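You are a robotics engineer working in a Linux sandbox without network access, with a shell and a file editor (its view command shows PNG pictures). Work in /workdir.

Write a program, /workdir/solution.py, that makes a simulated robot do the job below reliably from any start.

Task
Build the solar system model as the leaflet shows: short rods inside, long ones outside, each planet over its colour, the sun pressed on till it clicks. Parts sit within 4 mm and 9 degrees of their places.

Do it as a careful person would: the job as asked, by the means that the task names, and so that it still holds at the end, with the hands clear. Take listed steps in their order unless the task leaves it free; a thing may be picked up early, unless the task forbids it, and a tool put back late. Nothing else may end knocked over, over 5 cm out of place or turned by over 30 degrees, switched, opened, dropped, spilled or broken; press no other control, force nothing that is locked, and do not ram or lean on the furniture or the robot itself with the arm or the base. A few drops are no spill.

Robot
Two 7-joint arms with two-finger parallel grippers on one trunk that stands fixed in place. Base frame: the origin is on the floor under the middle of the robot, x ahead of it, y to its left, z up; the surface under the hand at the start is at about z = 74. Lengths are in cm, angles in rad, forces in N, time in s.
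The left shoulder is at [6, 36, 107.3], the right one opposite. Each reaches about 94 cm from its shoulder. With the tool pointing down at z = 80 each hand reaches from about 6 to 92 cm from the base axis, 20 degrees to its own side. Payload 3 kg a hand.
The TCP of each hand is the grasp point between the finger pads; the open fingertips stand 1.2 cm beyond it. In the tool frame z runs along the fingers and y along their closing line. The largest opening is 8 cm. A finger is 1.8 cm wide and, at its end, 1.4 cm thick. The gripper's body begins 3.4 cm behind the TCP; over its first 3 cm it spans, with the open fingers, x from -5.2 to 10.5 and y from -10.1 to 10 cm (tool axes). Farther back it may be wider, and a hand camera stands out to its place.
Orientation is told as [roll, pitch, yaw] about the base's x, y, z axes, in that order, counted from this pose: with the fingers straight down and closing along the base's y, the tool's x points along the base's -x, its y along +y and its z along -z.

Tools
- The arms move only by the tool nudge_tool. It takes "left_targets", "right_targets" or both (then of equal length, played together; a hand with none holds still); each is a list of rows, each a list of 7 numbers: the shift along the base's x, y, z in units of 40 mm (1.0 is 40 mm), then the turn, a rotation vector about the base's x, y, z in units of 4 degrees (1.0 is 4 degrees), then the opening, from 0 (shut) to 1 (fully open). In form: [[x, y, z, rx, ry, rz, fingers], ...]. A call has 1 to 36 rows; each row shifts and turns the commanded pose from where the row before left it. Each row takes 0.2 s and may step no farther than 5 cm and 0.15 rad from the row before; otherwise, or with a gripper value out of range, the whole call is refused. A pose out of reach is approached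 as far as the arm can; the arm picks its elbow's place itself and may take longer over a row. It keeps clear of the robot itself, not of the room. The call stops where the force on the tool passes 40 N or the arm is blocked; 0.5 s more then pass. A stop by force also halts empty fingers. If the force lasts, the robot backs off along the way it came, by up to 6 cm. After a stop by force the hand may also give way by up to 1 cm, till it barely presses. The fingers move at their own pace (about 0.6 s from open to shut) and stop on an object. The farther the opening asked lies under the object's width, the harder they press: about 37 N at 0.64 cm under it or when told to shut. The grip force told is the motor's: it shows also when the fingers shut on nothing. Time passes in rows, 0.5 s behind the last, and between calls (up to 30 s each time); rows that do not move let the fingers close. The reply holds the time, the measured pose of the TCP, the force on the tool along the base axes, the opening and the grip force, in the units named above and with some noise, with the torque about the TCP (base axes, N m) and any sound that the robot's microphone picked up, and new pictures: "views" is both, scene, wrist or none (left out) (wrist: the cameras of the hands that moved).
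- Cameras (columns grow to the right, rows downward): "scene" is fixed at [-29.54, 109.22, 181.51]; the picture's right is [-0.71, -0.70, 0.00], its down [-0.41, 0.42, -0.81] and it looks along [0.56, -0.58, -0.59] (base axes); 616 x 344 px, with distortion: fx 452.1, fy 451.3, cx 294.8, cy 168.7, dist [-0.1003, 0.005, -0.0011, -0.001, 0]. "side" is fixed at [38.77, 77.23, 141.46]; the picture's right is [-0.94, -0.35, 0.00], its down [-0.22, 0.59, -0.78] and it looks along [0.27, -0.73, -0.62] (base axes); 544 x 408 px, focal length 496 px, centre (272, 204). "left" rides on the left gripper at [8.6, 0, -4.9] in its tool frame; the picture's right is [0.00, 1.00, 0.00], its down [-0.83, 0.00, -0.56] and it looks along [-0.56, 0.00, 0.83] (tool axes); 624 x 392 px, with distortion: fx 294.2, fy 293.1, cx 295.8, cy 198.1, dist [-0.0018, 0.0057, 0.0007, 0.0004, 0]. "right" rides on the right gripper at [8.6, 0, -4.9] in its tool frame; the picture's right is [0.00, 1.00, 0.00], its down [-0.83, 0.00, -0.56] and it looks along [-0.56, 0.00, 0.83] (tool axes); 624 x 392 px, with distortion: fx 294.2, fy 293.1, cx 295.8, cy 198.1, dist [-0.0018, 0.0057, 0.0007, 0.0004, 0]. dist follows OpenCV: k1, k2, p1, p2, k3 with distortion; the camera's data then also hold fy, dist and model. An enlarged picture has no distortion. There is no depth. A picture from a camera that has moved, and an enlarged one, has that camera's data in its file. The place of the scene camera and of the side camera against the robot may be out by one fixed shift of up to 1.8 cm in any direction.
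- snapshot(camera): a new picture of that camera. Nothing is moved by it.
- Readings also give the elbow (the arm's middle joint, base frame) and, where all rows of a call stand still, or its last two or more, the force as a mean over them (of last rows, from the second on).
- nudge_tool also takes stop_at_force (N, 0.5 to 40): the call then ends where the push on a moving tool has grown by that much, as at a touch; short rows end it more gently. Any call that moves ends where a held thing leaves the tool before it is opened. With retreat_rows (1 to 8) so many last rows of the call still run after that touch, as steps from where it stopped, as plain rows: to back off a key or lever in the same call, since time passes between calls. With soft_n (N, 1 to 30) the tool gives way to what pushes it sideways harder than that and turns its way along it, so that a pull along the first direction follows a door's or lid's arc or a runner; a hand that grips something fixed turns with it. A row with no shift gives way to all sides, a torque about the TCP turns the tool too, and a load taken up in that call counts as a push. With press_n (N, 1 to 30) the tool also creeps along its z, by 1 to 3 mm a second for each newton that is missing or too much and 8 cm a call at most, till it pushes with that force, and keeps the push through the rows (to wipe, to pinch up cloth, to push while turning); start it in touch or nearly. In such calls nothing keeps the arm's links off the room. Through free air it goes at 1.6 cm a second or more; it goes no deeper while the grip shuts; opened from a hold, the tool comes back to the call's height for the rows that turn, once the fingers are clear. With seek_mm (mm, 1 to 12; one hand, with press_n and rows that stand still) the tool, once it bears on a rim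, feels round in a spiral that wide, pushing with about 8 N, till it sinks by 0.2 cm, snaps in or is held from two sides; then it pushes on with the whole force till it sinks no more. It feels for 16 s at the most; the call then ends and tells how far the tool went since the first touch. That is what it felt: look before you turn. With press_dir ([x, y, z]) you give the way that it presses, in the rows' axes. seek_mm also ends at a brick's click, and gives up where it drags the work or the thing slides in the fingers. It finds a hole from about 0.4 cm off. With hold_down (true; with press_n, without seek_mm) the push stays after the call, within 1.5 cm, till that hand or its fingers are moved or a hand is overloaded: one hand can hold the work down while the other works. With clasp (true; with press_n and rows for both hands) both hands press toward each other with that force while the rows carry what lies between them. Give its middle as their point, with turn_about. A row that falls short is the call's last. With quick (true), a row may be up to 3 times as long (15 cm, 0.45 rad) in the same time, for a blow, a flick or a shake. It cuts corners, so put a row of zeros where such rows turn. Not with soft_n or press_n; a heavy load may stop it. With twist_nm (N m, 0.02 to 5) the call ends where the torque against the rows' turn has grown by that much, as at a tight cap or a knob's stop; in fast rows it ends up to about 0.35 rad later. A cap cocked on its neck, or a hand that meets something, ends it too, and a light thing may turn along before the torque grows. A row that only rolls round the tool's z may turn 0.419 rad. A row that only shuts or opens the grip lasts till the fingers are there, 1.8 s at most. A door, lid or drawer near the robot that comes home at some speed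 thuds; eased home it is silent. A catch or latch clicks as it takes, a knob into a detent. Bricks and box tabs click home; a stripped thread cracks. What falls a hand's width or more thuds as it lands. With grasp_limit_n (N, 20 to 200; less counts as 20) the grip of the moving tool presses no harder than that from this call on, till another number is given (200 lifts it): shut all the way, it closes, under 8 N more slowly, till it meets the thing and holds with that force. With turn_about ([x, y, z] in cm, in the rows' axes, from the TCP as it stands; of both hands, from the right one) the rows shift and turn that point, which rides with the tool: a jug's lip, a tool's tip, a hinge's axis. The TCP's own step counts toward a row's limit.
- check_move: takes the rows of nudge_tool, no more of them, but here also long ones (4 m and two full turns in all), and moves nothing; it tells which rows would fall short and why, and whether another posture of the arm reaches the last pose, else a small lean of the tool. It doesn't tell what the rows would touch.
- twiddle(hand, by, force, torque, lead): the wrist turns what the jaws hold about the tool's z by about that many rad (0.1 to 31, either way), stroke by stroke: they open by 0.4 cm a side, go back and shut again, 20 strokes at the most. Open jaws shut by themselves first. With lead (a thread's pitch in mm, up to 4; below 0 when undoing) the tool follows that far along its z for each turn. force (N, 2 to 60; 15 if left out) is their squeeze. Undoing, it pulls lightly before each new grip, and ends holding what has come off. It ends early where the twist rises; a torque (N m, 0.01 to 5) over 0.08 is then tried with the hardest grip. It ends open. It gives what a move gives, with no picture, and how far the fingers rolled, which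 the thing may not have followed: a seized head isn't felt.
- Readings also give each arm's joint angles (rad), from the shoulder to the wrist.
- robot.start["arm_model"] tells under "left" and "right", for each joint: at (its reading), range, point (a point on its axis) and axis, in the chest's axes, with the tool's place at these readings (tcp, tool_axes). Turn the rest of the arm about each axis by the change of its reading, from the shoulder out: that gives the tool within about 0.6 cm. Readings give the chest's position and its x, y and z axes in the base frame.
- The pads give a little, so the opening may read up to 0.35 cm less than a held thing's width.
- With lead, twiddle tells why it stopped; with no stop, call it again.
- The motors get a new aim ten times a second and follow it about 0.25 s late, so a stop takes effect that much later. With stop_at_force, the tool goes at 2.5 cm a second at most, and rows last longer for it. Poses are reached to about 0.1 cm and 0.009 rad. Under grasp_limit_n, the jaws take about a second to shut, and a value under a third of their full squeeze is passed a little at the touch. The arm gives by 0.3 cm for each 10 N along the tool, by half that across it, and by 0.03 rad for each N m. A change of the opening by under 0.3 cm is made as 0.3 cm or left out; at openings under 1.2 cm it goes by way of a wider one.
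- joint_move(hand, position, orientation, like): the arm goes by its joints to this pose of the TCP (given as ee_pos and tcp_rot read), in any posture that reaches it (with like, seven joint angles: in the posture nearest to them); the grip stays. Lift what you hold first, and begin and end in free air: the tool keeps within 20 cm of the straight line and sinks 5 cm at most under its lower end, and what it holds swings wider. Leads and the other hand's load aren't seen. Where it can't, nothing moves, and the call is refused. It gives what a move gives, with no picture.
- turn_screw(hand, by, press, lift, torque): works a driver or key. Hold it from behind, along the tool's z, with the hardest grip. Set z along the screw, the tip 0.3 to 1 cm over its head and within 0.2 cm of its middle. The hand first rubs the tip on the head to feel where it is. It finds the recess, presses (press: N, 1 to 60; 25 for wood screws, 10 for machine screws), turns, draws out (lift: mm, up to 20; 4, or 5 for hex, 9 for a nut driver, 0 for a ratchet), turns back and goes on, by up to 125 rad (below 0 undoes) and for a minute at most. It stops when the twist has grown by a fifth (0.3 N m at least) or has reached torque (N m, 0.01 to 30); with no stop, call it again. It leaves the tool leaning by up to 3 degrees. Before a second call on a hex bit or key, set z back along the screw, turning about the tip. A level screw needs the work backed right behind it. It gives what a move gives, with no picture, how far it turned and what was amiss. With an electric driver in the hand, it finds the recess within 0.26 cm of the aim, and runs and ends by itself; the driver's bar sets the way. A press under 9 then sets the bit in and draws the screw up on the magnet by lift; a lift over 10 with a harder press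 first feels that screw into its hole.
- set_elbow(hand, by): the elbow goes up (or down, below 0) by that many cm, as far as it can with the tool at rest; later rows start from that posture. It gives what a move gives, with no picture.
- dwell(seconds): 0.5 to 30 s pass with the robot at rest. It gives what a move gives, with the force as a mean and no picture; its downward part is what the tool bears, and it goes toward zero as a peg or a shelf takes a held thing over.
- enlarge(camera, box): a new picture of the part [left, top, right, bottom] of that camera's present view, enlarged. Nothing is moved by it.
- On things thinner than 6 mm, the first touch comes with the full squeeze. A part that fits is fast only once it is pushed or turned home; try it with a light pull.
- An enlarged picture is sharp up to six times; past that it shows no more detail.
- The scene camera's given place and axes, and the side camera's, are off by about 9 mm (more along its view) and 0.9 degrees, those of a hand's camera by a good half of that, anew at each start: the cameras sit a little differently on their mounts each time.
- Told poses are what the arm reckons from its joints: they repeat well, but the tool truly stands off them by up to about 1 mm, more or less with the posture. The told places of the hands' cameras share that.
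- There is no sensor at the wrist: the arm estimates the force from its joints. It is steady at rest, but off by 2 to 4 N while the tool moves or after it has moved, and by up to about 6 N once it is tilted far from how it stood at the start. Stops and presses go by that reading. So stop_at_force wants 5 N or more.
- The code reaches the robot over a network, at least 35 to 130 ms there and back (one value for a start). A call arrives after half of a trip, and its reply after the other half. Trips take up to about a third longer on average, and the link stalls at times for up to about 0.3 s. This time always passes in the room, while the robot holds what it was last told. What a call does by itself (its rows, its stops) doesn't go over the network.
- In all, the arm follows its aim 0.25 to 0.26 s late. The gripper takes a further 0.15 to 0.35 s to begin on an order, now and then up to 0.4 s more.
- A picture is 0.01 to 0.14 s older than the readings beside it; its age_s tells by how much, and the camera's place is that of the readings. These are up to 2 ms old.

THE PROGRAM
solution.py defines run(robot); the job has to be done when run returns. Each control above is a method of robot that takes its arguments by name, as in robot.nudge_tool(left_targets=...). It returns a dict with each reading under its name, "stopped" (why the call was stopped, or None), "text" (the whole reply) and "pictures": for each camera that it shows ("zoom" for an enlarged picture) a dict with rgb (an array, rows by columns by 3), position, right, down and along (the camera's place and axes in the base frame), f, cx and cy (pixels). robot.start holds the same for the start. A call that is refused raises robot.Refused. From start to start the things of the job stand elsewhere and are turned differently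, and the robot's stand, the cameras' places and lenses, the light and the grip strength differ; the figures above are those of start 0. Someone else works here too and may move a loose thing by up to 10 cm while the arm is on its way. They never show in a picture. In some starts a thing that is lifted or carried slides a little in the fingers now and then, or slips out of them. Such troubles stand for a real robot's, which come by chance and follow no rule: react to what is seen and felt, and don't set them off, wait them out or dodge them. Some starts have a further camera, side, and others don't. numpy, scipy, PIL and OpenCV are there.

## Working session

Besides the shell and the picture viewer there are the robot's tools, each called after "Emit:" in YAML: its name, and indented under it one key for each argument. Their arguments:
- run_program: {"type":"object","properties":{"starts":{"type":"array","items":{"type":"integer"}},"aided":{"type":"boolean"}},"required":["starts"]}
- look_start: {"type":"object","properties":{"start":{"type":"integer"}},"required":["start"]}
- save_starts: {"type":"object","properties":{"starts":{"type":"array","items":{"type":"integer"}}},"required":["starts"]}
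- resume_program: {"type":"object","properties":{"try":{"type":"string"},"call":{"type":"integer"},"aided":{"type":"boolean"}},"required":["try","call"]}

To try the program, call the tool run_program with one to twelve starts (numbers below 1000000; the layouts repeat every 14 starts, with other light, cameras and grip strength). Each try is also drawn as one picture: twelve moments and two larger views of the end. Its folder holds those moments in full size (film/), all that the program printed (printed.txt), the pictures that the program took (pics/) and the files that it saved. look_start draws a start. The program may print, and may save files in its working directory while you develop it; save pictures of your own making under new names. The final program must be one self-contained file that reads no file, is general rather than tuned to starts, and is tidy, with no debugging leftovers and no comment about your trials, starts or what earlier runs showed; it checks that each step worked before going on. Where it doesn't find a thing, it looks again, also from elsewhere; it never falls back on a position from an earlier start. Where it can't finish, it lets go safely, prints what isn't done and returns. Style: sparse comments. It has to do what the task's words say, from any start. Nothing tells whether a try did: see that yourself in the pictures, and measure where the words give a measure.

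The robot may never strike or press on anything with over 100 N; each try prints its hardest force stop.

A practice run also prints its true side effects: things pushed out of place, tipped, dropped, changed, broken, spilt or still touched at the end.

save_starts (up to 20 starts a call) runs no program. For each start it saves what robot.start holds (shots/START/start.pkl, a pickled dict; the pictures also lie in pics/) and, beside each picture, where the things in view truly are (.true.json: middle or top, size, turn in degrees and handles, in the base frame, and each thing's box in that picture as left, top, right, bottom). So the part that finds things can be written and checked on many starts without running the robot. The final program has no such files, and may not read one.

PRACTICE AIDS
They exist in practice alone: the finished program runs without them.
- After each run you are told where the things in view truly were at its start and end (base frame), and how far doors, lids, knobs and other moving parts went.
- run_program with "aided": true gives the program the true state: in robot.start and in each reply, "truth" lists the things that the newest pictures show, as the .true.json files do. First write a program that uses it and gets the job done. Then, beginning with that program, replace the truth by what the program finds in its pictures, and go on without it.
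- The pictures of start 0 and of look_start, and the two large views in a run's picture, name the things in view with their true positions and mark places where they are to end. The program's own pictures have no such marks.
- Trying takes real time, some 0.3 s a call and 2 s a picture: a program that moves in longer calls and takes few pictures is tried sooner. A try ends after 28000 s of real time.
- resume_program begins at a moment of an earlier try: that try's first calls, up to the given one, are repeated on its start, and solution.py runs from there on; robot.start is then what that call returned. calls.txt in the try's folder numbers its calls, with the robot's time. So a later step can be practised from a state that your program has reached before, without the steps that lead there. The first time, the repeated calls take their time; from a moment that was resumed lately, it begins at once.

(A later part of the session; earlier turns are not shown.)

```bash
cd /workdir && cat src/a_head.py src/b_arm.py src/c_shot.py src/d_fit.py
```

```text
"""Builds the solar system model in the leaflet's order: sun, short rods, inner planets, long rods, outer planets."""
from collections import Counter
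from contextlib import suppress
from dataclasses import dataclass, field, replace

import cv2
import numpy as np
from scipy.optimize import least_squares
from scipy.spatial.transform import Rotation

UP = np.array([0.0, 0.0, 1.0])

TABLE_Z = 74.0

# The kit, in cm. Heights on the base count from its printed plate.
BASE_R, BASE_H, MAT_H = 15.0, 1.8, 0.6
ORBITS = np.array([5.2, 6.4, 7.6, 8.8, 10.1, 11.3, 12.5, 13.7])
SOCKET_TURNS = np.radians(180 + 137.5 * np.arange(8))
SOCKET_H, SOCKET_R, SPOT_R = 1.5, 0.78, 1.27
POST_H, POST_R, PIN_H = 5.5, 0.9, 2.0
ROD_R, SHORT, LONG = 0.4, 5.5, 9.0
# How far a rod can lean in its socket, in rad.
ROD_PLAY = 0.047
HOLDER_H, HOLDER_R, RIM_R = 2.0, 1.1, 0.55
PEG_H, PEG_R = 0.6, 0.42
RING_R, RING_DROP = 2.9, 0.55

# The middle of the grooves in the finger pads, in the tool frame.
POCKET = np.array([0.0, 0.0, 0.33])
# How much wider than a part the fingers open to take it and to let it go.
GAPE, LOOSE = 0.9, 0.6
# How far off a thing is out of a hand's way.
HAND_ROOM = 14.0


class Trouble(Exception):
    """A step did not work."""


def unit(v):
    v = np.asarray(v, float)
    return v / np.maximum(np.linalg.norm(v, axis=-1, keepdims=True), 1e-9)


def dist(a, b=0.0):
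    return np.linalg.norm(np.asarray(a, float) - b, axis=-1)


def angle(a, b):
    return np.degrees(np.arccos(np.clip((unit(a) * unit(b)).sum(-1), -1, 1)))


def turn(vec):
    return Rotation.from_rotvec(vec).as_matrix()


def turn_of(matrix):
    return Rotation.from_matrix(matrix).as_rotvec()


def about(axis, a):
    """Rotation matrices about the x, y or z axis (0, 1, 2) for an array of angles."""
    a = np.asarray(a, float)
    i, j = (axis + 1) % 3, (axis + 2) % 3
    m = np.zeros(a.shape + (3, 3))
    m[..., axis, axis] = 1
    m[..., i, i] = m[..., j, j] = np.cos(a)
    m[..., j, i] = np.sin(a)
    m[..., i, j] = -np.sin(a)
    return m


def swing(a, b):
    """The shortest turn from direction a to direction b, as a rotation vector."""
    axis = np.cross(a, b)
    if dist(axis) < 1e-6:
        axis = across(a)[0]
    return unit(axis) * np.radians(angle(a, b))


def across(v):
    """Two unit vectors square to v and to each other."""
    v = unit(v)
    a = unit(np.cross(v, np.where(np.abs(v[..., 2:]) < 0.9, UP, [1.0, 0, 0])))
    return a, np.cross(v, a)


def attitude(heading, lean):
    """Tool axes with the camera on the side of heading and the fingers leaning that way (degrees)."""
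    return about(2, np.radians(heading)) @ about(1, -np.radians(lean)) @ np.diag([1.0, -1, -1])


def ring(n):
    a = np.arange(n) * 2 * np.pi / n
    return np.stack([np.cos(a), np.sin(a), 0 * a], -1)


def globe(n):
    """Evenly spread directions."""
    z, a = np.linspace(1, -1, n), np.arange(n) * np.pi * (3 - np.sqrt(5))
    return np.c_[np.sqrt(1 - z * z) * np.cos(a), np.sqrt(1 - z * z) * np.sin(a), z]


def around(axes, n):
    """For each axis, n directions square to it."""
    a, b = (v[..., None, :] for v in across(axes))
    return ring(n)[:, :1] * a + ring(n)[:, 1:2] * b


def span_of(half, step):
    return np.arange(-int(half / step + 1e-6), int(half / step + 1e-6) + 1) * step


def grid(*axes):
    return np.stack(np.meshgrid(*axes, indexing="ij"), -1).reshape(-1, len(axes))


def chain(a, b, radius):
    """Balls (x, y, z, r) that fill a bar from a to b."""
    points = np.linspace(a, b, int(dist(a, b) / (1.2 * radius)) + 2)
    return np.c_[points, np.full(len(points), radius)]


# ---------------------------------------------------------------- the gripper's shape

def gripper_boxes(width):
    """Middles, half sizes and axes of boxes that hold the gripper, in the tool frame."""
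    w = width / 2
    boxes = [((0, 0, -4.7), (2.2, 10.3, 1.4), 0), ((0, 0, -8.5), (3.1, 10.3, 2.5), 0),
             ((-4.05, 0, -6.1), (1.15, 1.6, 1.8), 0), ((8.75, 0, -6.5), (1.3, 1.4, 1.3), -34),
             ((5.2, 0, -8.45), (2.7, 0.6, 0.6), -22), ((0, 0, -17), (4.5, 4.5, 6), 0)]
    for s in (1, -1):
        boxes += [((0, s * (w + 0.7), 0.1), (0.9, 0.7, 1.1), 0), ((0, s * (w + 1.4), -1.6), (1.0, 0.7, 0.6), 0),
                  ((0, s * (w + 1.5), -2.8), (1.05, 1.2, 0.6), 0)]
    middles, halves, tilts = (np.array(column, float) for column in zip(*boxes))
    return middles, halves, about(1, np.radians(tilts))


def gripper_points(width, per_edge=2):
    middles, halves, axes = gripper_boxes(width)
    lattice = grid(*[np.linspace(-1, 1, per_edge)] * 3)
    return (middles[:, None] + np.einsum("bij,bkj->bki", axes, halves[:, None] * lattice)).reshape(-1, 3)


def gripper_gap(points, width):
    """Distance of points (tool frame) from the gripper."""
    gap = np.full(points.shape[:-1], np.inf)
    for middle, half, axes in zip(*gripper_boxes(width)):
        gap = np.minimum(gap, dist(np.maximum(np.abs((points - middle) @ axes) - half, 0)))
    return gap


# ---------------------------------------------------------------- one arm

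class Arm:
    UPPER, FORE, ELBOW, WRIST, TOOL = 31.6, 38.4, 8.25, 8.8, 20.7

    def __init__(self, robot, side):
        self.robot, self.side = robot, side
        self.sign = -1 if side == "left" else 1
        start = robot.start
        model = start["arm_model"][side]
        self.shoulder = np.array(start["chest position"]) + np.array(model["point"][0]) @ np.array(start["chest axes"])
        self.low, self.high = np.array(model["range"]).T
        self.held = self.hold = self.grip = self.skin = None
        self.heard_click = False
        self.read(start)
        self.aim = (self.pos, self.rot)
        self.opening = 8.0
        self.home = (np.array([62.0, -60.0 * self.sign, 97.0]), attitude(-25 * self.sign, 25))
        self.lens = start["pictures"][side]
        pos, rot = told_pose(self.lens)
        self.mount = (self.rot.T @ (pos - self.pos), self.rot.T @ rot)
        self.fix, self.mat, self.offset = np.zeros(6), None, np.zeros(3)

    def read(self, reply):
        side = self.side
        self.pos = np.array(reply[side + "_ee_pos"], float)
        self.rot = Rotation.from_euler("xyz", reply[side + "_tcp_rot"]).as_matrix() @ np.diag([-1.0, 1, -1])
        self.joints = np.array(reply[side + "_joint angles"], float)
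        self.force = np.array(reply[side + "_wrist_force"], float)
        self.width = reply[side + "_gripper_width"]
        if self.held:
            self.held.pos, self.held.axis = self.pos + self.rot @ self.hold[0], self.rot @ self.hold[1]

    def keep(self, pos, axis):
        """Notes how the held part sits in the fingers."""
        self.held.pos, self.held.axis, self.hold = pos, axis, ((pos - self.pos) @ self.rot, axis @ self.rot)

    def bear(self, part, pos, grip):
        """The fingers have shut on the part and drawn it to their middle."""
        self.held, self.grip, self.heard_click = part, grip, False
        self.keep(pos - self.rot[:, 1] * ((pos + grip * part.axis - self.pos) @ self.rot[:, 1]), part.axis)
        self.skin = part.skin and (part.skin[0] @ self.rot, part.skin[1])

    def posture(self, pos, rot):
        """For each pose: the strain of the easiest posture (inf if there is none), its joint angles and its wrist."""
        pos, rot = np.reshape(pos, (-1, 3)), np.reshape(rot, (-1, 3, 3))
        q7 = np.linspace(self.low[6] + 0.08, self.high[6] - 0.08, 80)
        frame = rot[:, None] @ about(2, -self.sign * q7)
        span = pos[:, None] - frame @ np.array([-self.WRIST, 0, self.TOOL]) - self.shoulder
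        a, b, length = np.hypot(self.ELBOW, self.UPPER), np.hypot(self.ELBOW, self.FORE), dist(span)
        straight = np.arctan2(self.ELBOW, self.UPPER) + np.arctan2(self.ELBOW, self.FORE)
        q4 = straight + np.arccos(np.clip((length ** 2 - a * a - b * b) / (2 * a * b), -1, 1))
        vx = self.ELBOW * (np.cos(q4) - 1) - self.UPPER * np.sin(q4)
        vz = self.ELBOW * np.sin(q4) + self.UPPER * np.cos(q4) + self.FORE
        local = np.einsum("nmij,nmi->nmj", frame, span)
        sine = -local[..., 1] / vx
        q5 = np.arcsin(np.clip(sine, -1, 1))
        q5 = np.stack([q5, np.copysign(np.pi, q5) - q5])
        q6 = (np.arctan2(vx * np.cos(q5), vz) - np.arctan2(local[..., 0], local[..., 2]) + 2) % (2 * np.pi) - 2
        upper = frame @ about(1, -q6) @ about(2, -q5) @ about(1, -q4)
        line = unit(span)
        swivel = angle(np.cross(upper[..., 2], line), np.cross(UP, line))
        slack = a + b - length
        margin = np.minimum(np.minimum(q6 - self.low[5], self.high[5] - q6), self.high[3] - q4)
        strain = ((swivel / 40) ** 2 + (q5 / 1.8) ** 2 + 0.5 / np.maximum(slack, 0.01) + 0.06 / np.maximum(margin, 0.01)
                  + 0.06 / np.minimum(q7 - self.low[6], self.high[6] - q7))
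        # An upright upper arm lets the shoulder wind up.
        strain = strain + (np.maximum(0.25 - (upper[..., 2] * unit(span * [1, 1, 0])).sum(-1), 0) / 0.15) ** 2
        strain = np.where((np.abs(sine) < 1) & (slack > 0.35) & (margin > 0.08) & (swivel < 60) & (np.abs(q5) < 2.6),
                          strain, np.inf)
        n = np.arange(len(pos))
        branch, k = np.divmod(strain.transpose(1, 0, 2).reshape(len(pos), -1).argmin(1), len(q7))
        top = upper[branch, n, k]
        joints = np.c_[np.arctan2(top[:, 1, 2], top[:, 0, 2]), np.arccos(top[:, 2, 2]), np.arctan2(top[:, 2, 1], -top[:, 2, 0]),
                       q4[n, k], q5[branch, n, k], q6[branch, n, k], q7[k]]
        return strain[branch, n, k], joints * [self.sign, 1, self.sign, 1, self.sign, 1, 1], self.shoulder + span[n, k]

    def strain(self, pos, rot):
        return self.posture(pos, rot)[0]

    def path(self, poses, step=2.6, begin=None):
        """Eased straight legs through the poses; each winds the wrist the way that its last joint allows."""
        (p0, r0), q0 = (self.aim, self.joints[6]) if begin is None else (begin, self.posture(*begin)[1][0, 6])
        legs = []
        for p1, r1 in poses:
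            tip = swing(r0[:, 2], r1[:, 2])
            twist = turn_of((turn(tip) @ r0).T @ r1)[2]
            if dist(tip) + abs(twist) > 0.05:
                strain, joints, _ = self.posture(p1, r1)
                if np.isfinite(strain[0]):
                    q1 = joints[0, 6]
                    twist += 2 * np.pi * np.round((self.sign * (q1 - q0) - twist) / (2 * np.pi))
                    q0 = q1
            least = max(dist(p1, p0) / step, np.hypot(dist(tip), twist) / 0.125, 1)
            n = int(np.ceil(least)) + (2 if least > 1.5 else 0)
            pace = np.minimum(np.minimum(np.arange(n) + 1, n - np.arange(n)) / 2.0, 1)
            s = np.cumsum(pace)[:, None] / pace.sum()
            legs.append((p0 + s * (p1 - p0), turn(s * tip) @ r0 @ about(2, s[:, 0] * twist)))
            p0, r0 = np.asarray(p1, float), r1
        return legs

    def rows(self, positions, rotations):
        shifts = np.diff(np.r_[[self.aim[0]], positions], axis=0) / 4
        before = np.r_[[self.aim[1]], rotations[:-1]]
        turns = np.degrees(turn_of(rotations @ before.transpose(0, 2, 1))) / 4
        return np.c_[shifts, turns, np.full(len(shifts), self.opening / 8)].tolist()

    def can_follow(self, legs):
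        positions, rotations = (np.concatenate(part) for part in zip(*legs))
        ends = np.cumsum([len(leg[0]) for leg in legs]) - 1
        keep = np.union1d(ends, np.linspace(0, ends[-1], 36 - len(ends)).astype(int))
        try:
            reply = self.robot.check_move(**{self.side + "_targets": self.rows(positions[keep], rotations[keep])})
        except self.robot.Refused:
            return False
        return "every row is in reach" in reply["text"]

    def call(self, rows, **options):
        reply = self.robot.nudge_tool(**{self.side + "_targets": rows}, **options)
        self.read(reply)
        self.heard_click |= any(line.startswith("heard") and ("snap" in line or "click" in line) for line in reply["text"].split("\n"))
        return reply

    def follow(self, legs, free=True, **options):
        """Runs the legs and comes to rest. Gives the last reply."""
        positions, rotations = (np.concatenate(part) for part in zip(*legs))
        positions, rotations = np.r_[positions, [positions[-1]] * 2], np.r_[rotations, [rotations[-1]] * 2]
        ends = list(np.cumsum([len(leg[0]) for leg in legs])[:-1]) + [len(positions)]
        done = 0
        while done < len(positions):
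            end = max([e for e in ends if done < e <= done + 36], default=done + min(36, (len(positions) - done) // 2))
            reply = self.call(self.rows(positions[done:end], rotations[done:end]), **options)
            self.aim, done = (positions[end - 1], rotations[end - 1]), end
            if reply["stopped"]:
                self.aim = (self.pos, self.rot)
                return reply
        if free:
            # The arm stops a little off its aim, at random; a lasting offset means that the aim is elsewhere.
            shift, tip = self.pos - self.aim[0], turn_of(self.rot @ self.aim[1].T)
            self.aim = (self.aim[0] + shift * (1 if dist(shift) > 0.25 else 0.3),
                        turn(tip * (1 if dist(tip) > 0.025 else 0.3)) @ self.aim[1])
        return reply

    def move(self, pos, rot=None, step=2.6, **options):
        return self.follow(self.path([(np.asarray(pos, float), self.aim[1] if rot is None else rot)], step), **options)

    def shift(self, by, **options):
        return self.move(self.aim[0] + by, **options)

    def unwind(self):
        """Goes home by its joints, into the easiest posture there."""
        pos, rot = self.home
        turned = Rotation.from_matrix(rot @ np.diag([-1.0, 1, -1])).as_euler("xyz")
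        self.read(self.robot.joint_move(hand=self.side, position=pos.tolist(), orientation=turned.tolist(),
                                        like=self.posture(pos, rot)[1][0].tolist()))
        self.aim = self.home

    def fingers(self, opening):
        self.opening = float(np.clip(opening, 0, 8))
        return self.call([[0] * 6 + [self.opening / 8]] * 2)

    def look(self, at=None, radius=None):
        """A picture of the hand's camera; with a place given, enlarged to a ball of that radius around it."""
        box = None
        if at is not None:
            wide = Shot(self, self.lens, True)
            rows, cols = self.lens["rgb"].shape[:2]
            half = np.clip(1.1 * wide.fx * radius / max(wide.local(at)[2], 1), rows / 10, rows / 2)
            half = np.array([half * cols / rows, half])
            middle = np.clip(wide.project(at), half, np.array([cols, rows]) - half)
            box = np.r_[np.ceil(middle - half), np.floor(middle + half)].astype(int).tolist()
        if box is None:
            return Shot(self, self.robot.snapshot(camera=self.side)["pictures"][self.side])
        return Shot(self, self.robot.enlarge(camera=self.side, box=box)["pictures"]["zoom"])

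    def chart(self, at=None, radius=None):
        """The same, in the frame of the table's map, which each arm reckons a little off."""
        shot = self.look(None if at is None else at + self.offset, radius)
        shot.pos, shot.tool = shot.pos - self.offset, (self.pos - self.offset, self.rot)
        return shot


# ---------------------------------------------------------------- pictures

def told_pose(picture):
    u, _, vt = np.linalg.svd(np.array([picture["right"], picture["down"], picture["along"]], float).T)
    return np.array(picture["position"], float), u @ vt


class Shot:
    """A hand camera's picture without distortion, with the tool's pose and the corrected camera pose."""

    def __init__(self, arm, picture, lens_only=False):
        self.fx, self.cx, self.cy = picture["f"], picture["cx"], picture["cy"]
        self.fy = picture.get("fy", self.fx)
        self.tool, self.mount, self.width, self.mat, self.slopes = (arm.pos, arm.rot), arm.mount, arm.width, arm.mat, None
        self.grain = np.sqrt(self.fx / arm.lens["f"])
        self.correct(arm.fix)
        if not lens_only:
            self.rgb = np.ascontiguousarray(picture["rgb"], np.float32)
            if picture.get("dist") is not None:
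                lens = np.array([[self.fx, 0, self.cx], [0, self.fy, self.cy], [0, 0, 1]])
                maps = cv2.initUndistortRectifyMap(lens, np.array(picture["dist"], float), None, lens,
                                                   self.rgb.shape[1::-1], cv2.CV_32FC1)
                self.rgb = cv2.remap(self.rgb, *maps, cv2.INTER_CUBIC, borderMode=cv2.BORDER_REPLICATE)
            self.soft = cv2.GaussianBlur(self.rgb, (0, 0), 0.8 * self.grain)

    def correct(self, fix):
        pos, rot = self.tool
        self.fix = fix
        self.pos = pos + rot @ (self.mount[0] + fix[:3])
        self.rot = rot @ self.mount[1] @ turn(fix[3:])
        return self

    def to_tool(self, points):
        return (points - self.tool[0]) @ self.tool[1]

    def from_tool(self, points):
        return self.tool[0] + points @ self.tool[1].T

    def local(self, points):
        return (points - self.pos) @ self.rot

    def project(self, points):
        p = self.local(points)
        depth = np.maximum(p[..., 2], 0.1)
        return np.stack([self.cx + self.fx * p[..., 0] / depth, self.cy + self.fy * p[..., 1] / depth], -1)

    def ray(self, uv):
        x, y = (uv[..., 0] - self.cx) / self.fx, (uv[..., 1] - self.cy) / self.fy
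        return unit(np.stack([x, y, np.ones_like(x)], -1) @ self.rot.T)

    def on_level(self, uv, z):
        ray = self.ray(uv)
        return self.pos + ray * ((z - self.pos[2]) / np.minimum(ray[..., 2:], -1e-3))

    def inside(self, uv, border=2):
        rows, cols = self.rgb.shape[:2]
        return (uv[..., 0] > border) & (uv[..., 0] < cols - 1 - border) & (uv[..., 1] > border) & (uv[..., 1] < rows - 1 - border)

    def pixels(self, uv, image=None):
        image = self.soft if image is None else image
        flat = np.asarray(uv, np.float32).reshape(-1, 2)
        padded = np.r_[flat, np.zeros((-len(flat) % 1024, 2), np.float32)].reshape(-1, 1024, 2)
        values = cv2.remap(image, padded, None, cv2.INTER_LINEAR, borderMode=cv2.BORDER_REPLICATE)
        return values.reshape((-1,) + image.shape[2:])[:len(flat)].reshape(uv.shape[:-1] + image.shape[2:])

    def colours(self, points, image=None):
        return self.pixels(self.project(points), image)


# ---------------------------------------------------------------- fitting shapes to edges

def any_edge(profile):
    return dist(profile[:, 2:], profile[:, :-2]) / (0.012 * profile[:, 1:-1].sum(-1) + 2.0)


def dark_edge(profile):
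    grey = np.log(np.maximum(profile.sum(-1), 0) + 30)
    return 13 * np.maximum(grey[:, 2:] - grey[:, :-2], 0)


def line_on_navy(profile):
    grey = profile.sum(-1)
    side = np.pad(grey, ((0, 0), (5, 5)), mode="edge")
    navy = np.median(profile[..., 2] - 1.02 * profile[..., 0], axis=1) > 0
    return (np.maximum(grey - np.maximum(side[:, :-10], side[:, 10:]), 0) * navy[:, None])[:, 1:-1] / 5


@dataclass
class Edge:
    """Points on an outline, the outline's direction there and the way out of the shape."""
    points: np.ndarray
    along: np.ndarray
    outward: np.ndarray
    response: object = any_edge
    in_front: bool = False


# The outlines take one pose or an array of them.

def circle(centre, radius, n, axis=UP):
    out = around(axis + 0 * centre, n)
    return Edge(centre[..., None, :] + radius * out, np.cross(axis[..., None, :], out), out)


def ball_outline(shot, centre, radius, n=48):
    way = centre - shot.pos
    near = np.minimum((radius / dist(way)) ** 2, 0.9)[..., None]
    return circle(centre - near * way, radius * np.sqrt(1 - near[..., None]), n, unit(way))


def rod_outline(shot, foot, axis, begin, length, n=12):
    """The sides of a rod from begin cm over its foot on, its top, and its foot's end if that lies bare."""
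    foot, axis = (v[..., None, :] for v in np.broadcast_arrays(foot, axis))
    way = foot - shot.pos
    way = way - axis * (way * axis).sum(-1, keepdims=True)
    near = np.minimum((ROD_R / np.maximum(dist(way), 1e-6)) ** 2, 1)[..., None]
    side = unit(np.cross(axis, way))
    out = np.repeat([1, -1], n)[:, None] * side
    t = np.tile(np.linspace(begin + 0.15, length - 0.15, n), 2)[:, None]
    edges = [Edge(foot + t * axis - near * way + ROD_R * np.sqrt(1 - near) * out, axis + 0 * out, out)]
    for t, sign in ((length - 0.07, 1), (0.07, -1))[:1 if begin else 2]:
        end = foot + t * axis
        facing = sign * ((shot.pos - end) * axis).sum(-1, keepdims=True) > 0
        a = np.linspace(0.15, np.pi - 0.15, n)[:, None]
        a = np.where(facing, 2 * a, -a)
        out = np.cos(a) * side + np.sin(a) * unit(way)
        edges.append(Edge(end + ROD_R * out, np.cross(axis, out), out))
    return edges


def holder_outline(foot, n=24):
    return [circle(foot + HOLDER_H * UP, radius, k) for radius, k in ((HOLDER_R - 0.02, n), (RIM_R - 0.02, n // 2))]


def hidden(shot, points, balls=()):
    """Whether the camera's own fingers or one of the balls (x, y, z, r) lie before the points."""
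    eye = shot.to_tool(shot.pos)
    way = shot.to_tool(points) - eye
    way = np.where(np.abs(way) < 1e-6, 1e-6, way)
    covered = np.zeros(points.shape[:-1], bool)
    middles, halves, _ = gripper_boxes(shot.width)
    for middle, half in zip(middles[6:], halves[6:] + 0.08):
        a, b = (middle - half - eye) / way, (middle + half - eye) / way
        near, far = np.minimum(a, b).max(-1), np.maximum(a, b).min(-1)
        covered |= (near < far) & (near < 1) & (far > 0)
    if len(balls):
        reach = balls[:, :3] - shot.pos
        along = unit(points - shot.pos) @ reach.T
        covered |= ((dist(reach) ** 2 - along ** 2 < balls[:, 3] ** 2) & (along > 0)
                    & (along < dist(points, shot.pos)[..., None])).any(-1)
    return covered


def agreement(shot, edges):
    """How well the picture's edges run along the outline, from -1 to 1."""
    if shot.slopes is None:
        logs = cv2.GaussianBlur(np.log(np.maximum(shot.soft, 0) + 20), (0, 0), 0.5 * shot.grain) * shot.grain
        gx, gy = (cv2.Sobel(logs, -1, *order, scale=1 / 8) for order in ((1, 0), (0, 1)))
        xx, yy, xy = (gx * gx).sum(-1), (gy * gy).sum(-1), (gx * gy).sum(-1)
        shot.slopes = np.stack([yy - xx, -2 * xy], -1) / (xx + yy + 0.018 ** 2)[..., None]
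    points, along = (np.concatenate([getattr(e, name) for e in edges], -2) for name in ("points", "along"))
    uv = shot.project(points)
    tx, ty = np.moveaxis(unit(shot.project(points + 0.02 * along) - uv), -1, 0)
    slopes, seen = shot.pixels(uv, shot.slopes), shot.inside(uv)
    value = slopes[..., 0] * (tx * tx - ty * ty) + 2 * slopes[..., 1] * tx * ty
    return (value * seen).sum(-1) / np.maximum(seen.sum(-1), 0.7 * seen.shape[-1])


def trace(shot, edge, span, balls):
    """Seeks the picture's edge across the outline. Gives places, normals, weights and what is in view."""
    uv = shot.project(edge.points)
    tangent = unit(shot.project(edge.points + 0.01 * edge.along) - uv)
    normal = tangent[:, ::-1] * [1, -1]
    normal *= np.sign(((shot.project(edge.points + 0.01 * edge.outward) - uv) * normal).sum(-1, keepdims=True))
    steps = np.arange(-span - 3, span + 3.01, 0.5)
    line = uv[:, None] + shot.grain * steps[:, None] * normal[:, None]
    strength = edge.response(sum(shot.pixels(line + k * shot.grain * tangent[:, None]) for k in (-1, 0, 1)) / 3)
    steps = steps[1:-1]
    k = (strength * np.exp(-0.7 * (steps / span) ** 2) * (np.abs(steps) <= span)).argmax(1).clip(1, len(steps) - 2)
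    a, b, c = (strength[np.arange(len(k)), k + j] for j in (-1, 0, 1))
    seen = shot.inside(uv, 3) & (edge.in_front or ~hidden(shot, edge.points, balls))
    peak = (b >= a) & (b >= c) & seen
    offset = steps[k] + 0.25 * (a - c) / np.minimum(a - 2 * b + c, -1e-6) * peak
    return uv + shot.grain * offset[:, None] * normal, normal / shot.grain, peak * np.clip(b - 0.5, 0, 1), seen


def fit_edges(shots, outline, start, spread, spans, balls=()):
    """Fits x so that the edges outline(x, shot) lie on the pictures' edges. Gives x and the share that then does."""
    x, start, share = np.array(start, float), np.array(start, float), 0.0
    for span in spans:
        marks = [[np.concatenate(part) for part in zip(*(trace(shot, e, span, balls) for e in outline(x, shot)))]
                 for shot in shots]
        weight, seen = (np.concatenate([mark[i] for mark in marks]) for i in (2, 3))

        def misses(y):
            points = [np.concatenate([e.points for e in outline(y, shot)]) for shot in shots]
            return np.concatenate([((shot.project(p) - mark[0]) * mark[1]).sum(-1)
                                   for shot, p, mark in zip(shots, points, marks)])

        def cost(y):
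            miss = misses(y) / max(0.25 * span, 0.5)
            return np.r_[np.sign(miss) * np.sqrt(weight * np.log1p(miss ** 2)), (y - start) / spread]

        x = least_squares(cost, x, x_scale=spread, max_nfev=10, ftol=1e-4).x
        share = (weight * (np.abs(misses(x)) < max(0.8, 0.4 * span))).sum() / max(seen.sum(), 16)
    return x, share


# ---------------------------------------------------------------- the camera's mount, from the finger pads

def pad_outline(shot):
    front, top, heel, back = 0.88, 1.05, -0.45, shot.width / 2 + 0.88
    inner, t = shot.width / 2 + 0.15, np.linspace(0.08, 0.92, 12)[:, None]
    points, along, outward = [], [], []
    for mirror in np.array([[1, 1, 1], [1, -1, 1]]):
        for a, b, out in np.array([((front, back, heel), (front, back, top), (0, 1, 0)),
                                   ((front, back - 0.06, heel), (-front, back - 0.06, heel), (0, 1, 0)),
                                   ((front, inner, top), (front, back, top), (0, 0, 1)),
                                   ((-front, inner, heel + 0.05), (-front, back - 0.1, heel + 0.05), (-1, 0, 0))]) * mirror:
            points.append(a + t * (b - a))
            along.append(0 * t + unit(b - a))
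            outward.append(0 * t + out)
    points, along, outward = (np.concatenate(part) @ shot.tool[1].T for part in (points, along, outward))
    return Edge(shot.tool[0] + points, along, outward, dark_edge, True)


def mount_from_pads(shot):
    pads = pad_outline(shot.correct(np.zeros(6)))
    shifts = grid(*[np.arange(-1.5, 1.51, 0.1)] * 3)
    grey = np.log(np.maximum(shot.soft.sum(-1), 0) + 30)
    moved, out = pads.points[::2] - (shifts @ shot.tool[1].T)[:, None], 0.1 * pads.outward[::2]
    contrast = shot.colours(moved + out, grey) - shot.colours(moved - out, grey)
    start = np.r_[shifts[contrast.clip(-0.3, 0.9).mean(1).argmax()], 0, 0, 0]
    return fit_edges([shot], lambda x, s: [pad_outline(s.correct(x))], start, [0.5] * 3 + [0.006] * 3, (4, 2.5, 1.5))[0]
```

```bash
cd /workdir && cat src/e_base.py src/f_parts.py src/g_find.py
```

```text
# ---------------------------------------------------------------- the base: x, y, z of its plate, and its turn

def sockets(base):
    a = SOCKET_TURNS + base[3]
    return base[:3] + np.c_[ORBITS * np.cos(a), ORBITS * np.sin(a), 0 * a]


def with_base(point, old, new):
    """Where a point of the base lies if the base is at new instead of old."""
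    return new[:3] + about(2, new[3] - old[3]) @ (point - old[:3])


def base_balls(base):
    return np.concatenate([chain(base[:3], base[:3] + (POST_H + PIN_H - 0.6) * UP, POST_R)]
                          + [chain(s + 0.3 * UP, s + (SOCKET_H - 0.5) * UP, SOCKET_R + 0.05) for s in sockets(base)])


def base_outline(base):
    out, few = ring(72), np.tile(ring(16), (8, 1))
    lines = base[:3] + ((ORBITS - 0.025)[:, None, None] * out).reshape(-1, 3)
    out = np.tile(out, (8, 1))
    return [Edge(lines, np.cross(UP, out), out, line_on_navy),
            Edge(np.repeat(sockets(base), 16, 0) + SPOT_R * few, np.cross(UP, few), few)]


def fit_base(shot, base, balls=(), spans=(4, 2, 1.5)):
    balls = np.r_[base_balls(base), np.reshape(balls, (-1, 4))]
    return fit_edges([shot], lambda x, s: base_outline(x), base, [0.5, 0.5, 0.4, 0.02], spans, balls)


def find_base(shot, level):
    """Finds the navy disc, then its orbit lines, then the turn of its coloured spots."""
    blue = np.clip(8 * np.log((shot.soft[..., 2] + 5) / (shot.soft[..., 0] + 5)) - 0.5, -1, 1)

    def mean(image, points):
        uv = shot.project(points)
        return (shot.pixels(uv, image) * shot.inside(uv)).mean(-1)

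    around = np.arange(-30, 30.1, 0.6)
    centres = grid(shot.pos[0] + around, shot.pos[1] + around, [level])[:, None]
    centre = centres[(2 * mean(blue, centres + np.r_[ring(40) * 14.2, ring(20) * 9.5])
                      - mean(blue, centres + ring(40) * 16.5)).argmax(), 0]
    grey = shot.soft.sum(-1)
    ridge = np.clip(grey - cv2.GaussianBlur(grey, (0, 0), 2.0), -8, 8) * (blue > 0)
    lines = (ORBITS[:, None, None] * ring(24)).reshape(-1, 3)
    slide = (centre - shot.pos) / (centre - shot.pos)[2]
    steps = grid(*[np.arange(-1.6, 1.61, 0.12)] * 2, np.arange(-2.5, 2.51, 0.5))
    centres = (centre + steps * [1, 1, 0] + steps[:, 2:] * slide)[:, None]
    centre = centres[mean(ridge, centres + lines).argmax(), 0]
    bases = [np.r_[centre, a] for a in np.radians(np.arange(-180, 180))]
    spots = np.array([(sockets(b)[:, None] + np.r_[1.05 * ring(8), 0.6 * ring(8) + SOCKET_H * UP]).reshape(-1, 3) for b in bases])
    navy = np.median(shot.colours(centre + 10.7 * ring(60)), 0)
    marked = np.minimum(dist(np.log((shot.soft + 15) / (navy + 15))), 0.6)
    return fit_base(shot, bases[mean(marked, spots).argmax()])


def calibrate(shots, bases):
    """The camera's true place on its hand: the pads fix it near by, the level plate fixes its tilt."""
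    def outline(x, shot):
        k = 6 + 4 * shots.index(shot)
        return [pad_outline(shot.correct(x[:6]))] + base_outline(x[k:k + 4])

    start = np.r_[shots[0].fix, np.ravel(bases)]
    spread = np.r_[[0.5] * 3, [0.01] * 3, [1, 1, 1, 0.03] * len(shots)]
    x, _ = fit_edges(shots, outline, start, spread, (2.5, 1.5, 1.5), base_balls(bases[0]))
    return x[:6], x[6:].reshape(-1, 4)


# ---------------------------------------------------------------- the parts and the table

@dataclass(eq=False)
class Part:
    """A rod or a ball. Its foot (lower end, or the flat with the hole) lies drop cm from its middle, against axis."""
    name: str
    radius: float
    drop: float
    tint: tuple = None
    depth: float = SOCKET_H
    pos: np.ndarray = None
    axis: np.ndarray = None
    spot: object = None
    inspected: bool = False
    true_axis: bool = True
    doubtful: bool = False
    last: np.ndarray = None
    skin: tuple = None

    @property
    def is_rod(self):
        return self.tint is None

    @property
    def foot(self):
        return self.pos - self.drop * self.axis

    @property
    def width(self):
        return 2 * (RING_R if self.name == "Saturn" else self.radius)

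    @property
    def tilt(self):
        return angle(self.axis, UP)

    @property
    def grip(self):
        """How far up the axis from the middle the fingers take it."""
        return self.drop - 0.8 if self.is_rod else -RING_DROP if self.name == "Saturn" else 0.0

    @property
    def leeway(self):
        """How far tilted it may be set on a flat place, and how far it has to be to lie in a mouth (degrees)."""
        if self.name == "Saturn":
            return 30, 114
        rim = np.degrees(np.arccos(min(self.drop / self.radius, 1)))
        return max(0.5 * rim, 4.5), rim + np.degrees(np.arcsin(min(RIM_R / self.radius, 1))) + 6

    def lose(self):
        self.pos, self.spot, self.last, self.inspected = None, None, self.pos, False

    def balls(self, pos=None, axis=None):
        pos, axis = (self.pos, self.axis) if pos is None else (pos, axis)
        if self.is_rod:
            return chain(pos - (self.drop - 0.3) * axis, pos + (self.drop - 0.3) * axis, ROD_R + 0.05)
        body = np.r_[pos, self.radius][None]
        if self.name == "Saturn":
            return np.r_[body, np.c_[circle(pos - RING_DROP * axis, RING_R - 0.45, 20, axis).points, np.full(20, 0.5)]]
        return body


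@dataclass(eq=False)
class Spot:
    """Where a part can rest: a socket, holder, rod or pin with its top's middle, or a flat place."""
    kind: str
    top: np.ndarray
    index: int = None
    emptied: bool = False
    axis: np.ndarray = field(default_factory=UP.copy)

    @property
    def on_base(self):
        return self.kind in ("socket", "rod", "pin")

    def nests(self, part):
        """A ball lies in the mouth of a socket or holder at any tilt."""
        return self.kind in ("socket", "holder") and not part.is_rod

    def depth(self, part):
        return 0.0 if self.nests(part) else {"socket": SOCKET_H, "holder": HOLDER_H, "flat": 0.0}.get(self.kind, part.depth)

    def seat(self, part):
        """The part's middle when it rests here."""
        if self.axis[2] == 0:
            return self.top + UP * part.radius
        return self.top + UP * (np.sqrt(part.radius ** 2 - RIM_R ** 2) if self.nests(part) else part.drop - self.depth(part))


BANDED = ("Jupiter", "Saturn", "Uranus", "Neptune")
LEVEL_WAYS = ring(144)[:72]


def kit():
    """The sun, the planets and the rods. A tint is log(red/green), log(blue/green) and log(green), each against the mat's."""
    return [Part("the sun", 2.895, 2.7, (0.3, -0.9, -0.05), PIN_H),
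            Part("Mercury", 1.095, 0.8, (-0.2, 0.33, -0.2), 1.25), Part("Venus", 1.44, 1.25, (-0.08, -0.34, 0.15), 1.65),
            Part("Earth", 1.585, 1.4, (-0.88, 0.59, -0.17), 1.8), Part("Mars", 1.23, 1.05, (0.72, 0.1, -0.9), 1.45),
            Part("Jupiter", 2.555, 2.4, (0.055, 0.0, -0.05), 2.0), Part("Saturn", 1.995, 1.8, (-0.08, 0.0, 0.25), 2.0),
            Part("Uranus", 1.845, 1.65, (-0.88, 0.34, 0.15), 2.0), Part("Neptune", 1.74, 1.55, (-0.48, 1.18, -0.72), 2.0),
            *(Part(name, ROD_R, length / 2) for name, length in [("a short rod", SHORT)] * 4 + [("a long rod", LONG)] * 4)]


def tint_of(rgb):
    r, g, b = np.moveaxis(np.log(np.maximum(rgb, 0) + 10), -1, 0)
    return np.stack([r - g, b - g, g], -1)


def mat_tint(shot, base):
    points = base[:3] - BASE_H * UP + np.r_[ring(90) * (BASE_R + 3), ring(90) * (BASE_R + 6)]
    tints = tint_of(shot.colours(points[shot.inside(shot.project(points))]))
    warmth = tints[:, 0] - tints[:, 1]
    return np.median(tints[warmth > np.percentile(warmth, 85) - 0.12], 0)


class Table:
    """What is known of the work place."""
    STEP = 0.2

    def __init__(self, base, shots):
        self.base, self.parts, self.holders, self.pegs = base, kit(), [], np.zeros((0, 4))
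        self.pin = Spot("pin", base[:3] + (POST_H + PIN_H) * UP)
        self.sockets = [Spot("socket", foot + SOCKET_H * UP, k) for k, foot in enumerate(sockets(base))]
        self.rods = [Spot("rod", foot + (SHORT if k < 4 else LONG) * UP, k) for k, foot in enumerate(sockets(base))]
        self.level = base[2] - BASE_H - MAT_H
        self.corner = base[:2] - [32, 66]
        self.shape = (int(52 / self.STEP), int(132 / self.STEP))
        self.cells = self.corner + self.STEP * grid(*map(np.arange, self.shape))
        points = np.c_[self.cells, np.full(len(self.cells), self.level + MAT_H)]
        votes = 10.0 * (dist(self.cells, base[:2]) < BASE_R + 1)
        for shot in shots:
            off = dist(tint_of(shot.colours(points))[:, :2], shot.mat[:2])
            votes += np.where(off < 0.17, 1, -1) * (shot.inside(shot.project(points)) & ~hidden(shot, points))
        mat, box = (votes > 0).astype(np.uint8).reshape(self.shape), np.ones((41, 41), np.uint8)
        self.mat = cv2.morphologyEx(cv2.morphologyEx(mat, cv2.MORPH_CLOSE, box), cv2.MORPH_OPEN, box)

    def ground(self, points):
        cell = np.clip(np.round((points[..., :2] - self.corner) / self.STEP).astype(int), 0, np.subtract(self.shape, 1))
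        return np.where(dist(points[..., :2], self.base[:2]) < BASE_R, self.base[2],
                        self.level + MAT_H * self.mat[cell[..., 0], cell[..., 1]])

    def balls(self, *without):
        """All that stands on the table, as balls."""
        holders = [chain(h.top - 0.9 * UP, h.top - 1.5 * UP, HOLDER_R + 0.15) for h in self.holders]
        parts = [p.balls() for p in self.parts if p not in without and p.pos is not None]
        return np.concatenate([self.pegs] + holders + parts + [base_balls(self.base)])

    def load(self):
        """All that may hide the base's print."""
        return self.balls()[:-len(base_balls(self.base))] + [0, 0, 0, 0.1]

    def add_peg(self, foot):
        self.pegs = np.r_[self.pegs[dist(self.pegs[:, :2], foot[:2]) > 1], [[*foot[:2], self.level + MAT_H + 0.25, PEG_R]]]

    def free_view(self, target, radius, aside, part=None):
        """A way from the target to an eye that sees it at a slant, with nothing between."""
        ways = 19 * UP + aside * ring(12)
        return ways[(ways[:, 0] + 30 * screened(target + ways, target, radius, self.balls(part))).argmin()]

    def goal_of(self, ball):
        return ([self.pin] + self.rods)[self.parts.index(ball)]

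    def unclaimed(self, margin, without=None):
        """The cells that are clear of what is known to stand there."""
        balls = self.balls(without)
        free = np.ones(self.shape, np.uint8)
        for ball in balls[(balls[:, 2] - balls[:, 3] < self.base[2] + 0.5) & (balls[:, 3] != PEG_R)]:
            middle = np.round((ball[:2] - self.corner) / self.STEP).astype(int)
            cv2.circle(free, middle[::-1].tolist(), int((ball[3] + margin) / self.STEP), 0, -1)
        return free.ravel() > 0

    def part_at(self, spot):
        return next((p for p in self.parts if p.spot is spot), None)

    def move_base(self, base):
        for spot in [self.pin] + self.sockets + self.rods:
            spot.top = with_base(spot.top, self.base, base)
        for part in self.parts:
            if part.spot and part.spot.on_base:
                part.pos = with_base(part.pos, self.base, base)
        self.base = base

    def rider(self, part):
        """The planet that sits on this rod."""
        return self.part_at(self.rods[part.spot.index]) if part.is_rod and part.spot in self.sockets else None

    def flat_spots(self, part, near, count, axis=UP, away=None):
        """Free places well inside the mat or the plate, the nearest first. With away: on the mat, out of the way there."""
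        cells = grid(*(c + np.arange(0, n * self.STEP, 1.5) for c, n in zip(self.corner, self.shape)))
        ground, own = self.ground(cells), np.outer(np.linspace(-1, 1, 5), part.drop * axis[:2])
        even = (self.ground(cells[:, None, None] + own[:, None] + 3.0 * ring(12)[:, :2]) == ground[:, None, None]).all((1, 2))
        points = np.c_[cells, ground][even & (ground > self.level) & (cells[:, 0] < self.base[0] + 6)]
        balls = self.balls(part)
        free = (dist(points[:, None, None, :2] + own[:, None], balls[:, :2]) - balls[:, 3]).min((1, 2)) - part.width / 2
        cost = dist(points[:, :2], near[:2]) + 60 / np.maximum(free, 0.01) + 1e3 * (free < 1.5)
        if away is not None:
            cost += 1e3 * ((dist(points[:, :2], away[:2]) < HAND_ROOM) | (points[:, 2] == self.base[2]))
        spots = []
        while len(spots) < count and cost.min() < 1e3:
            spots.append(Spot("flat", points[cost.argmin()], axis=axis))
            cost += 1e3 * (dist(points, spots[-1].top) < 6)
        return spots


# ---------------------------------------------------------------- finding things on the table

def tint_match(shot, part, centres):
    """From 0 to 1. The worse half of the face does not count on a small ball, since its hole may show."""
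    disc = 0.82 * np.sqrt(np.linspace(0.02, 1, 32))[:, None] * ring(32)[np.arange(32) * 13 % 32, :2]
    face = disc @ np.stack(across(centres - shot.pos), 1)
    colours = shot.colours(centres[:, None] + part.radius * face)

    def misfit(rgb):
        off = tint_of(rgb) - shot.mat - part.tint
        return (dist(off[..., :2]) / (0.05 + 0.16 * dist(part.tint[:2]))) ** 2 + (off[..., 2] / 0.35) ** 2

    best = misfit(colours.mean(1))
    if part.radius < 1.8:
        best = np.minimum(best, np.sort(misfit(colours), 1)[:, :16].mean(1) + 0.5)
    return np.exp(-0.25 * best)


def ball_score(shot, part, centres):
    rim = tint_of(shot.colours(centres[:, None] + 0.75 * part.radius * ring(3)))[..., :2] - shot.mat[:2]
    likely = dist(rim, part.tint[:2]).min(1) < 0.15 + 0.4 * dist(part.tint[:2])
    score = np.zeros(len(centres))
    if likely.any():
        score[likely] = tint_match(shot, part, centres[likely])
    likely = score > 0.3
    if likely.any():
        score[likely] *= agreement(shot, [ball_outline(shot, centres[likely], part.radius, 20)])
    return score * likely


def woody(shot, points):
    return np.exp(-(dist(tint_of(shot.colours(points).mean(-2))[..., :2], shot.mat[:2]) / 0.2) ** 4)


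def holder_score(shot, feet):
    return agreement(shot, holder_outline(feet, 14)) * woody(shot, feet[:, None] + HOLDER_H * UP + 0.8 * ring(6))


def peg_score(table, shot, feet):
    """A peg's top is lighter than the mat all round it."""
    grey, top = np.log(np.maximum(shot.soft.sum(-1), 0) + 30), feet + PEG_H * UP
    clear, rim = uncovered(shot, table.balls()[len(table.pegs):] + [0, 0, 0, 0.1]), top[:, None] + 0.6 * ring(12)
    glint = shot.colours(top[:, None] + 0.15 * ring(3), grey).mean(1, keepdims=True) - shot.colours(rim, grey)
    glint = np.percentile(np.where(shot.colours(rim, clear) > 0.5, glint, 0.15), 20, axis=1)
    return np.clip(glint / 0.12, 0, 1) * shot.colours(top, clear) * woody(shot, top[:, None])


def find_pegs(table, shots, allowed, count):
    on_mat = np.isclose(table.ground(table.cells), table.level + MAT_H)
    for score, foot in peaks(table, shots, 0, lambda s, c: peg_score(table, s, c), allowed & on_mat, count):
        if score > 0.45:
            table.add_peg(foot)


def peaks(table, shots, height, score, allowed, count=1, apart=2.0):
    """The best places on the table for score(shot, points), as a mean over the pictures that show them."""
    points = np.c_[table.cells, table.ground(table.cells) + height]
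    total, weight = np.zeros(len(points)), np.full(len(points), 0.12)
    for shot in shots:
        steep = -unit(points - shot.pos)[:, 2]
        index = np.flatnonzero(allowed & (steep > 0.7) & shot.inside(shot.project(points), 10))
        index = index[~hidden(shot, points[index])]
        if len(index):
            value = np.zeros(len(points), np.float32)
            value[index] = score(shot, points[index])
            total[index] += steep[index] ** 3 * cv2.dilate(value.reshape(table.shape), np.ones((3, 3))).ravel()[index]
            weight[index] += steep[index] ** 3
    total = cv2.GaussianBlur((total / weight).reshape(table.shape), (0, 0), 0.7).ravel()
    found = []
    for _ in range(count):
        best = total.argmax()
        found.append((total[best], points[best]))
        total = total * (dist(table.cells, table.cells[best]) > apart)
    return found


def measure_holder(shot, foot):
    feet = foot + grid(span_of(0.7, 0.04), span_of(0.7, 0.04), [0])
    score = agreement(shot, holder_outline(feet))
    return feet[score.argmax()], score.max()


def standing_rod(shot, foot):
    """The length of the rod that stands at foot, or 0."""
    feet = foot + grid(span_of(0.3, 0.05), span_of(0.3, 0.05), [0])
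    short, long = (rod_score(shot, feet, UP, length - 3.0, length).max() for length in (SHORT, LONG))
    return 0 if max(short, long) < 0.4 else LONG if long > 0.75 * short else SHORT


def uncovered(shot, balls):
    """A mask of the picture that is 0 where one of the balls shows."""
    clear = np.ones(shot.rgb.shape[:2], np.float32)
    for ball in balls[shot.local(balls[:, :3])[:, 2] > 3]:
        cv2.fillConvexPoly(clear, shot.project(ball_outline(shot, ball[:3], ball[3], 20).points).astype(np.int32), 0)
    return clear


def bar_score(shot, clear, middles, steps, ways):
    """For each middle, level way and step along it: whether a wooden bar stands out from both sides, and whether that shows."""
    warm, tint, ridges, shown = shot.soft[..., 0] - shot.soft[..., 2], tint_of(shot.soft), [], []
    wooden = (tint[..., 0] - tint[..., 1] > 0.5 * (shot.mat[0] - shot.mat[1])).astype(np.float32)
    for way in ways:
        points, side = middles[:, None] + steps[:, None] * way, 0.6 * np.cross(UP, way)
        bar, a, b = (shot.colours(points + k * side, warm) for k in (0, 1, -1))
        ridges.append(np.clip((bar - np.maximum(a, b)) / (0.15 * np.abs(bar) + 5), -0.5, shot.colours(points, wooden)))
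        shown.append(shot.colours(points, clear))
    return np.stack(ridges, 1) * np.stack(shown, 1), np.stack(shown, 1)


def lying_score(table, shot, part, middles):
    """For each middle and each of LEVEL_WAYS, how well a rod that ends there on both sides shows."""
    clear = uncovered(shot, table.balls(part) + [0, 0, 0, 0.3])
    score = np.zeros((len(middles), len(LEVEL_WAYS)), np.float32)
    likely = bar_score(shot, clear, middles, span_of(1.6, 0.8), LEVEL_WAYS[::4])[0].mean(-1).max(1) > 0.35
    if likely.any():
        steps = np.r_[np.linspace(0.25 - part.drop, part.drop - 0.25, 12), part.drop + 0.4, -part.drop - 0.4]
        bars, shown = bar_score(shot, clear, middles[likely], steps, LEVEL_WAYS)
        score[likely] = bars[..., :-2].sum(-1) / (0.7 * shown[..., :-2].sum(-1) + 3.6) - 0.4 * np.maximum(bars[..., -2:], 0).sum(-1)
    # The strip of mat along the base's wall looks like a rod, too.
    out = (middles - table.base[:3]) * [1, 1, 0]
    return score * ((np.abs(dist(out) - BASE_R - 0.2)[:, None] > 1.5) | (np.abs(unit(out) @ LEVEL_WAYS.T) > 0.4))


def loose_poses(table, shot, part):
    """Where the part may be in this picture, as (score, middle, axis), the likeliest first."""
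    known, free = table.balls(part) * [1, 1, 1, 1.1], table.unclaimed(0.6 * part.radius, part)

    def best(height, score):
        return peaks(table, [shot], height, lambda s, c: score(c) * ~hidden(s, c, known), free, 2, part.drop + 1)

    if part.is_rod:
        lying = peaks(table, [shot], ROD_R, lambda s, c: lying_score(table, s, part, c).max(1), np.ones_like(free), 2, part.drop + 1)
        found = []
        for score, pos in lying:
            by_way = lying_score(table, shot, part, pos + grid(*[span_of(0.2, 0.1)] * 2, [0])).max(0)
            found.append((score, pos, LEVEL_WAYS[sum(np.roll(by_way, k) for k in range(-4, 5)).argmax()]))
        found += [(score, pos, UP) for score, pos in
                  best(part.drop, lambda c: woody(shot, c[:, None]) * rod_score(shot, c - part.drop * UP, UP, 0, 2 * part.drop))]
    else:
        found = [(score - 0.05 * over, pos, UP) for over in (0.05, 1.8)
                 for score, pos in best(part.drop + over, lambda c: ball_score(shot, part, c))]
    return sorted((f for f in found if f[0] > 0.35), key=lambda f: -f[0])
```

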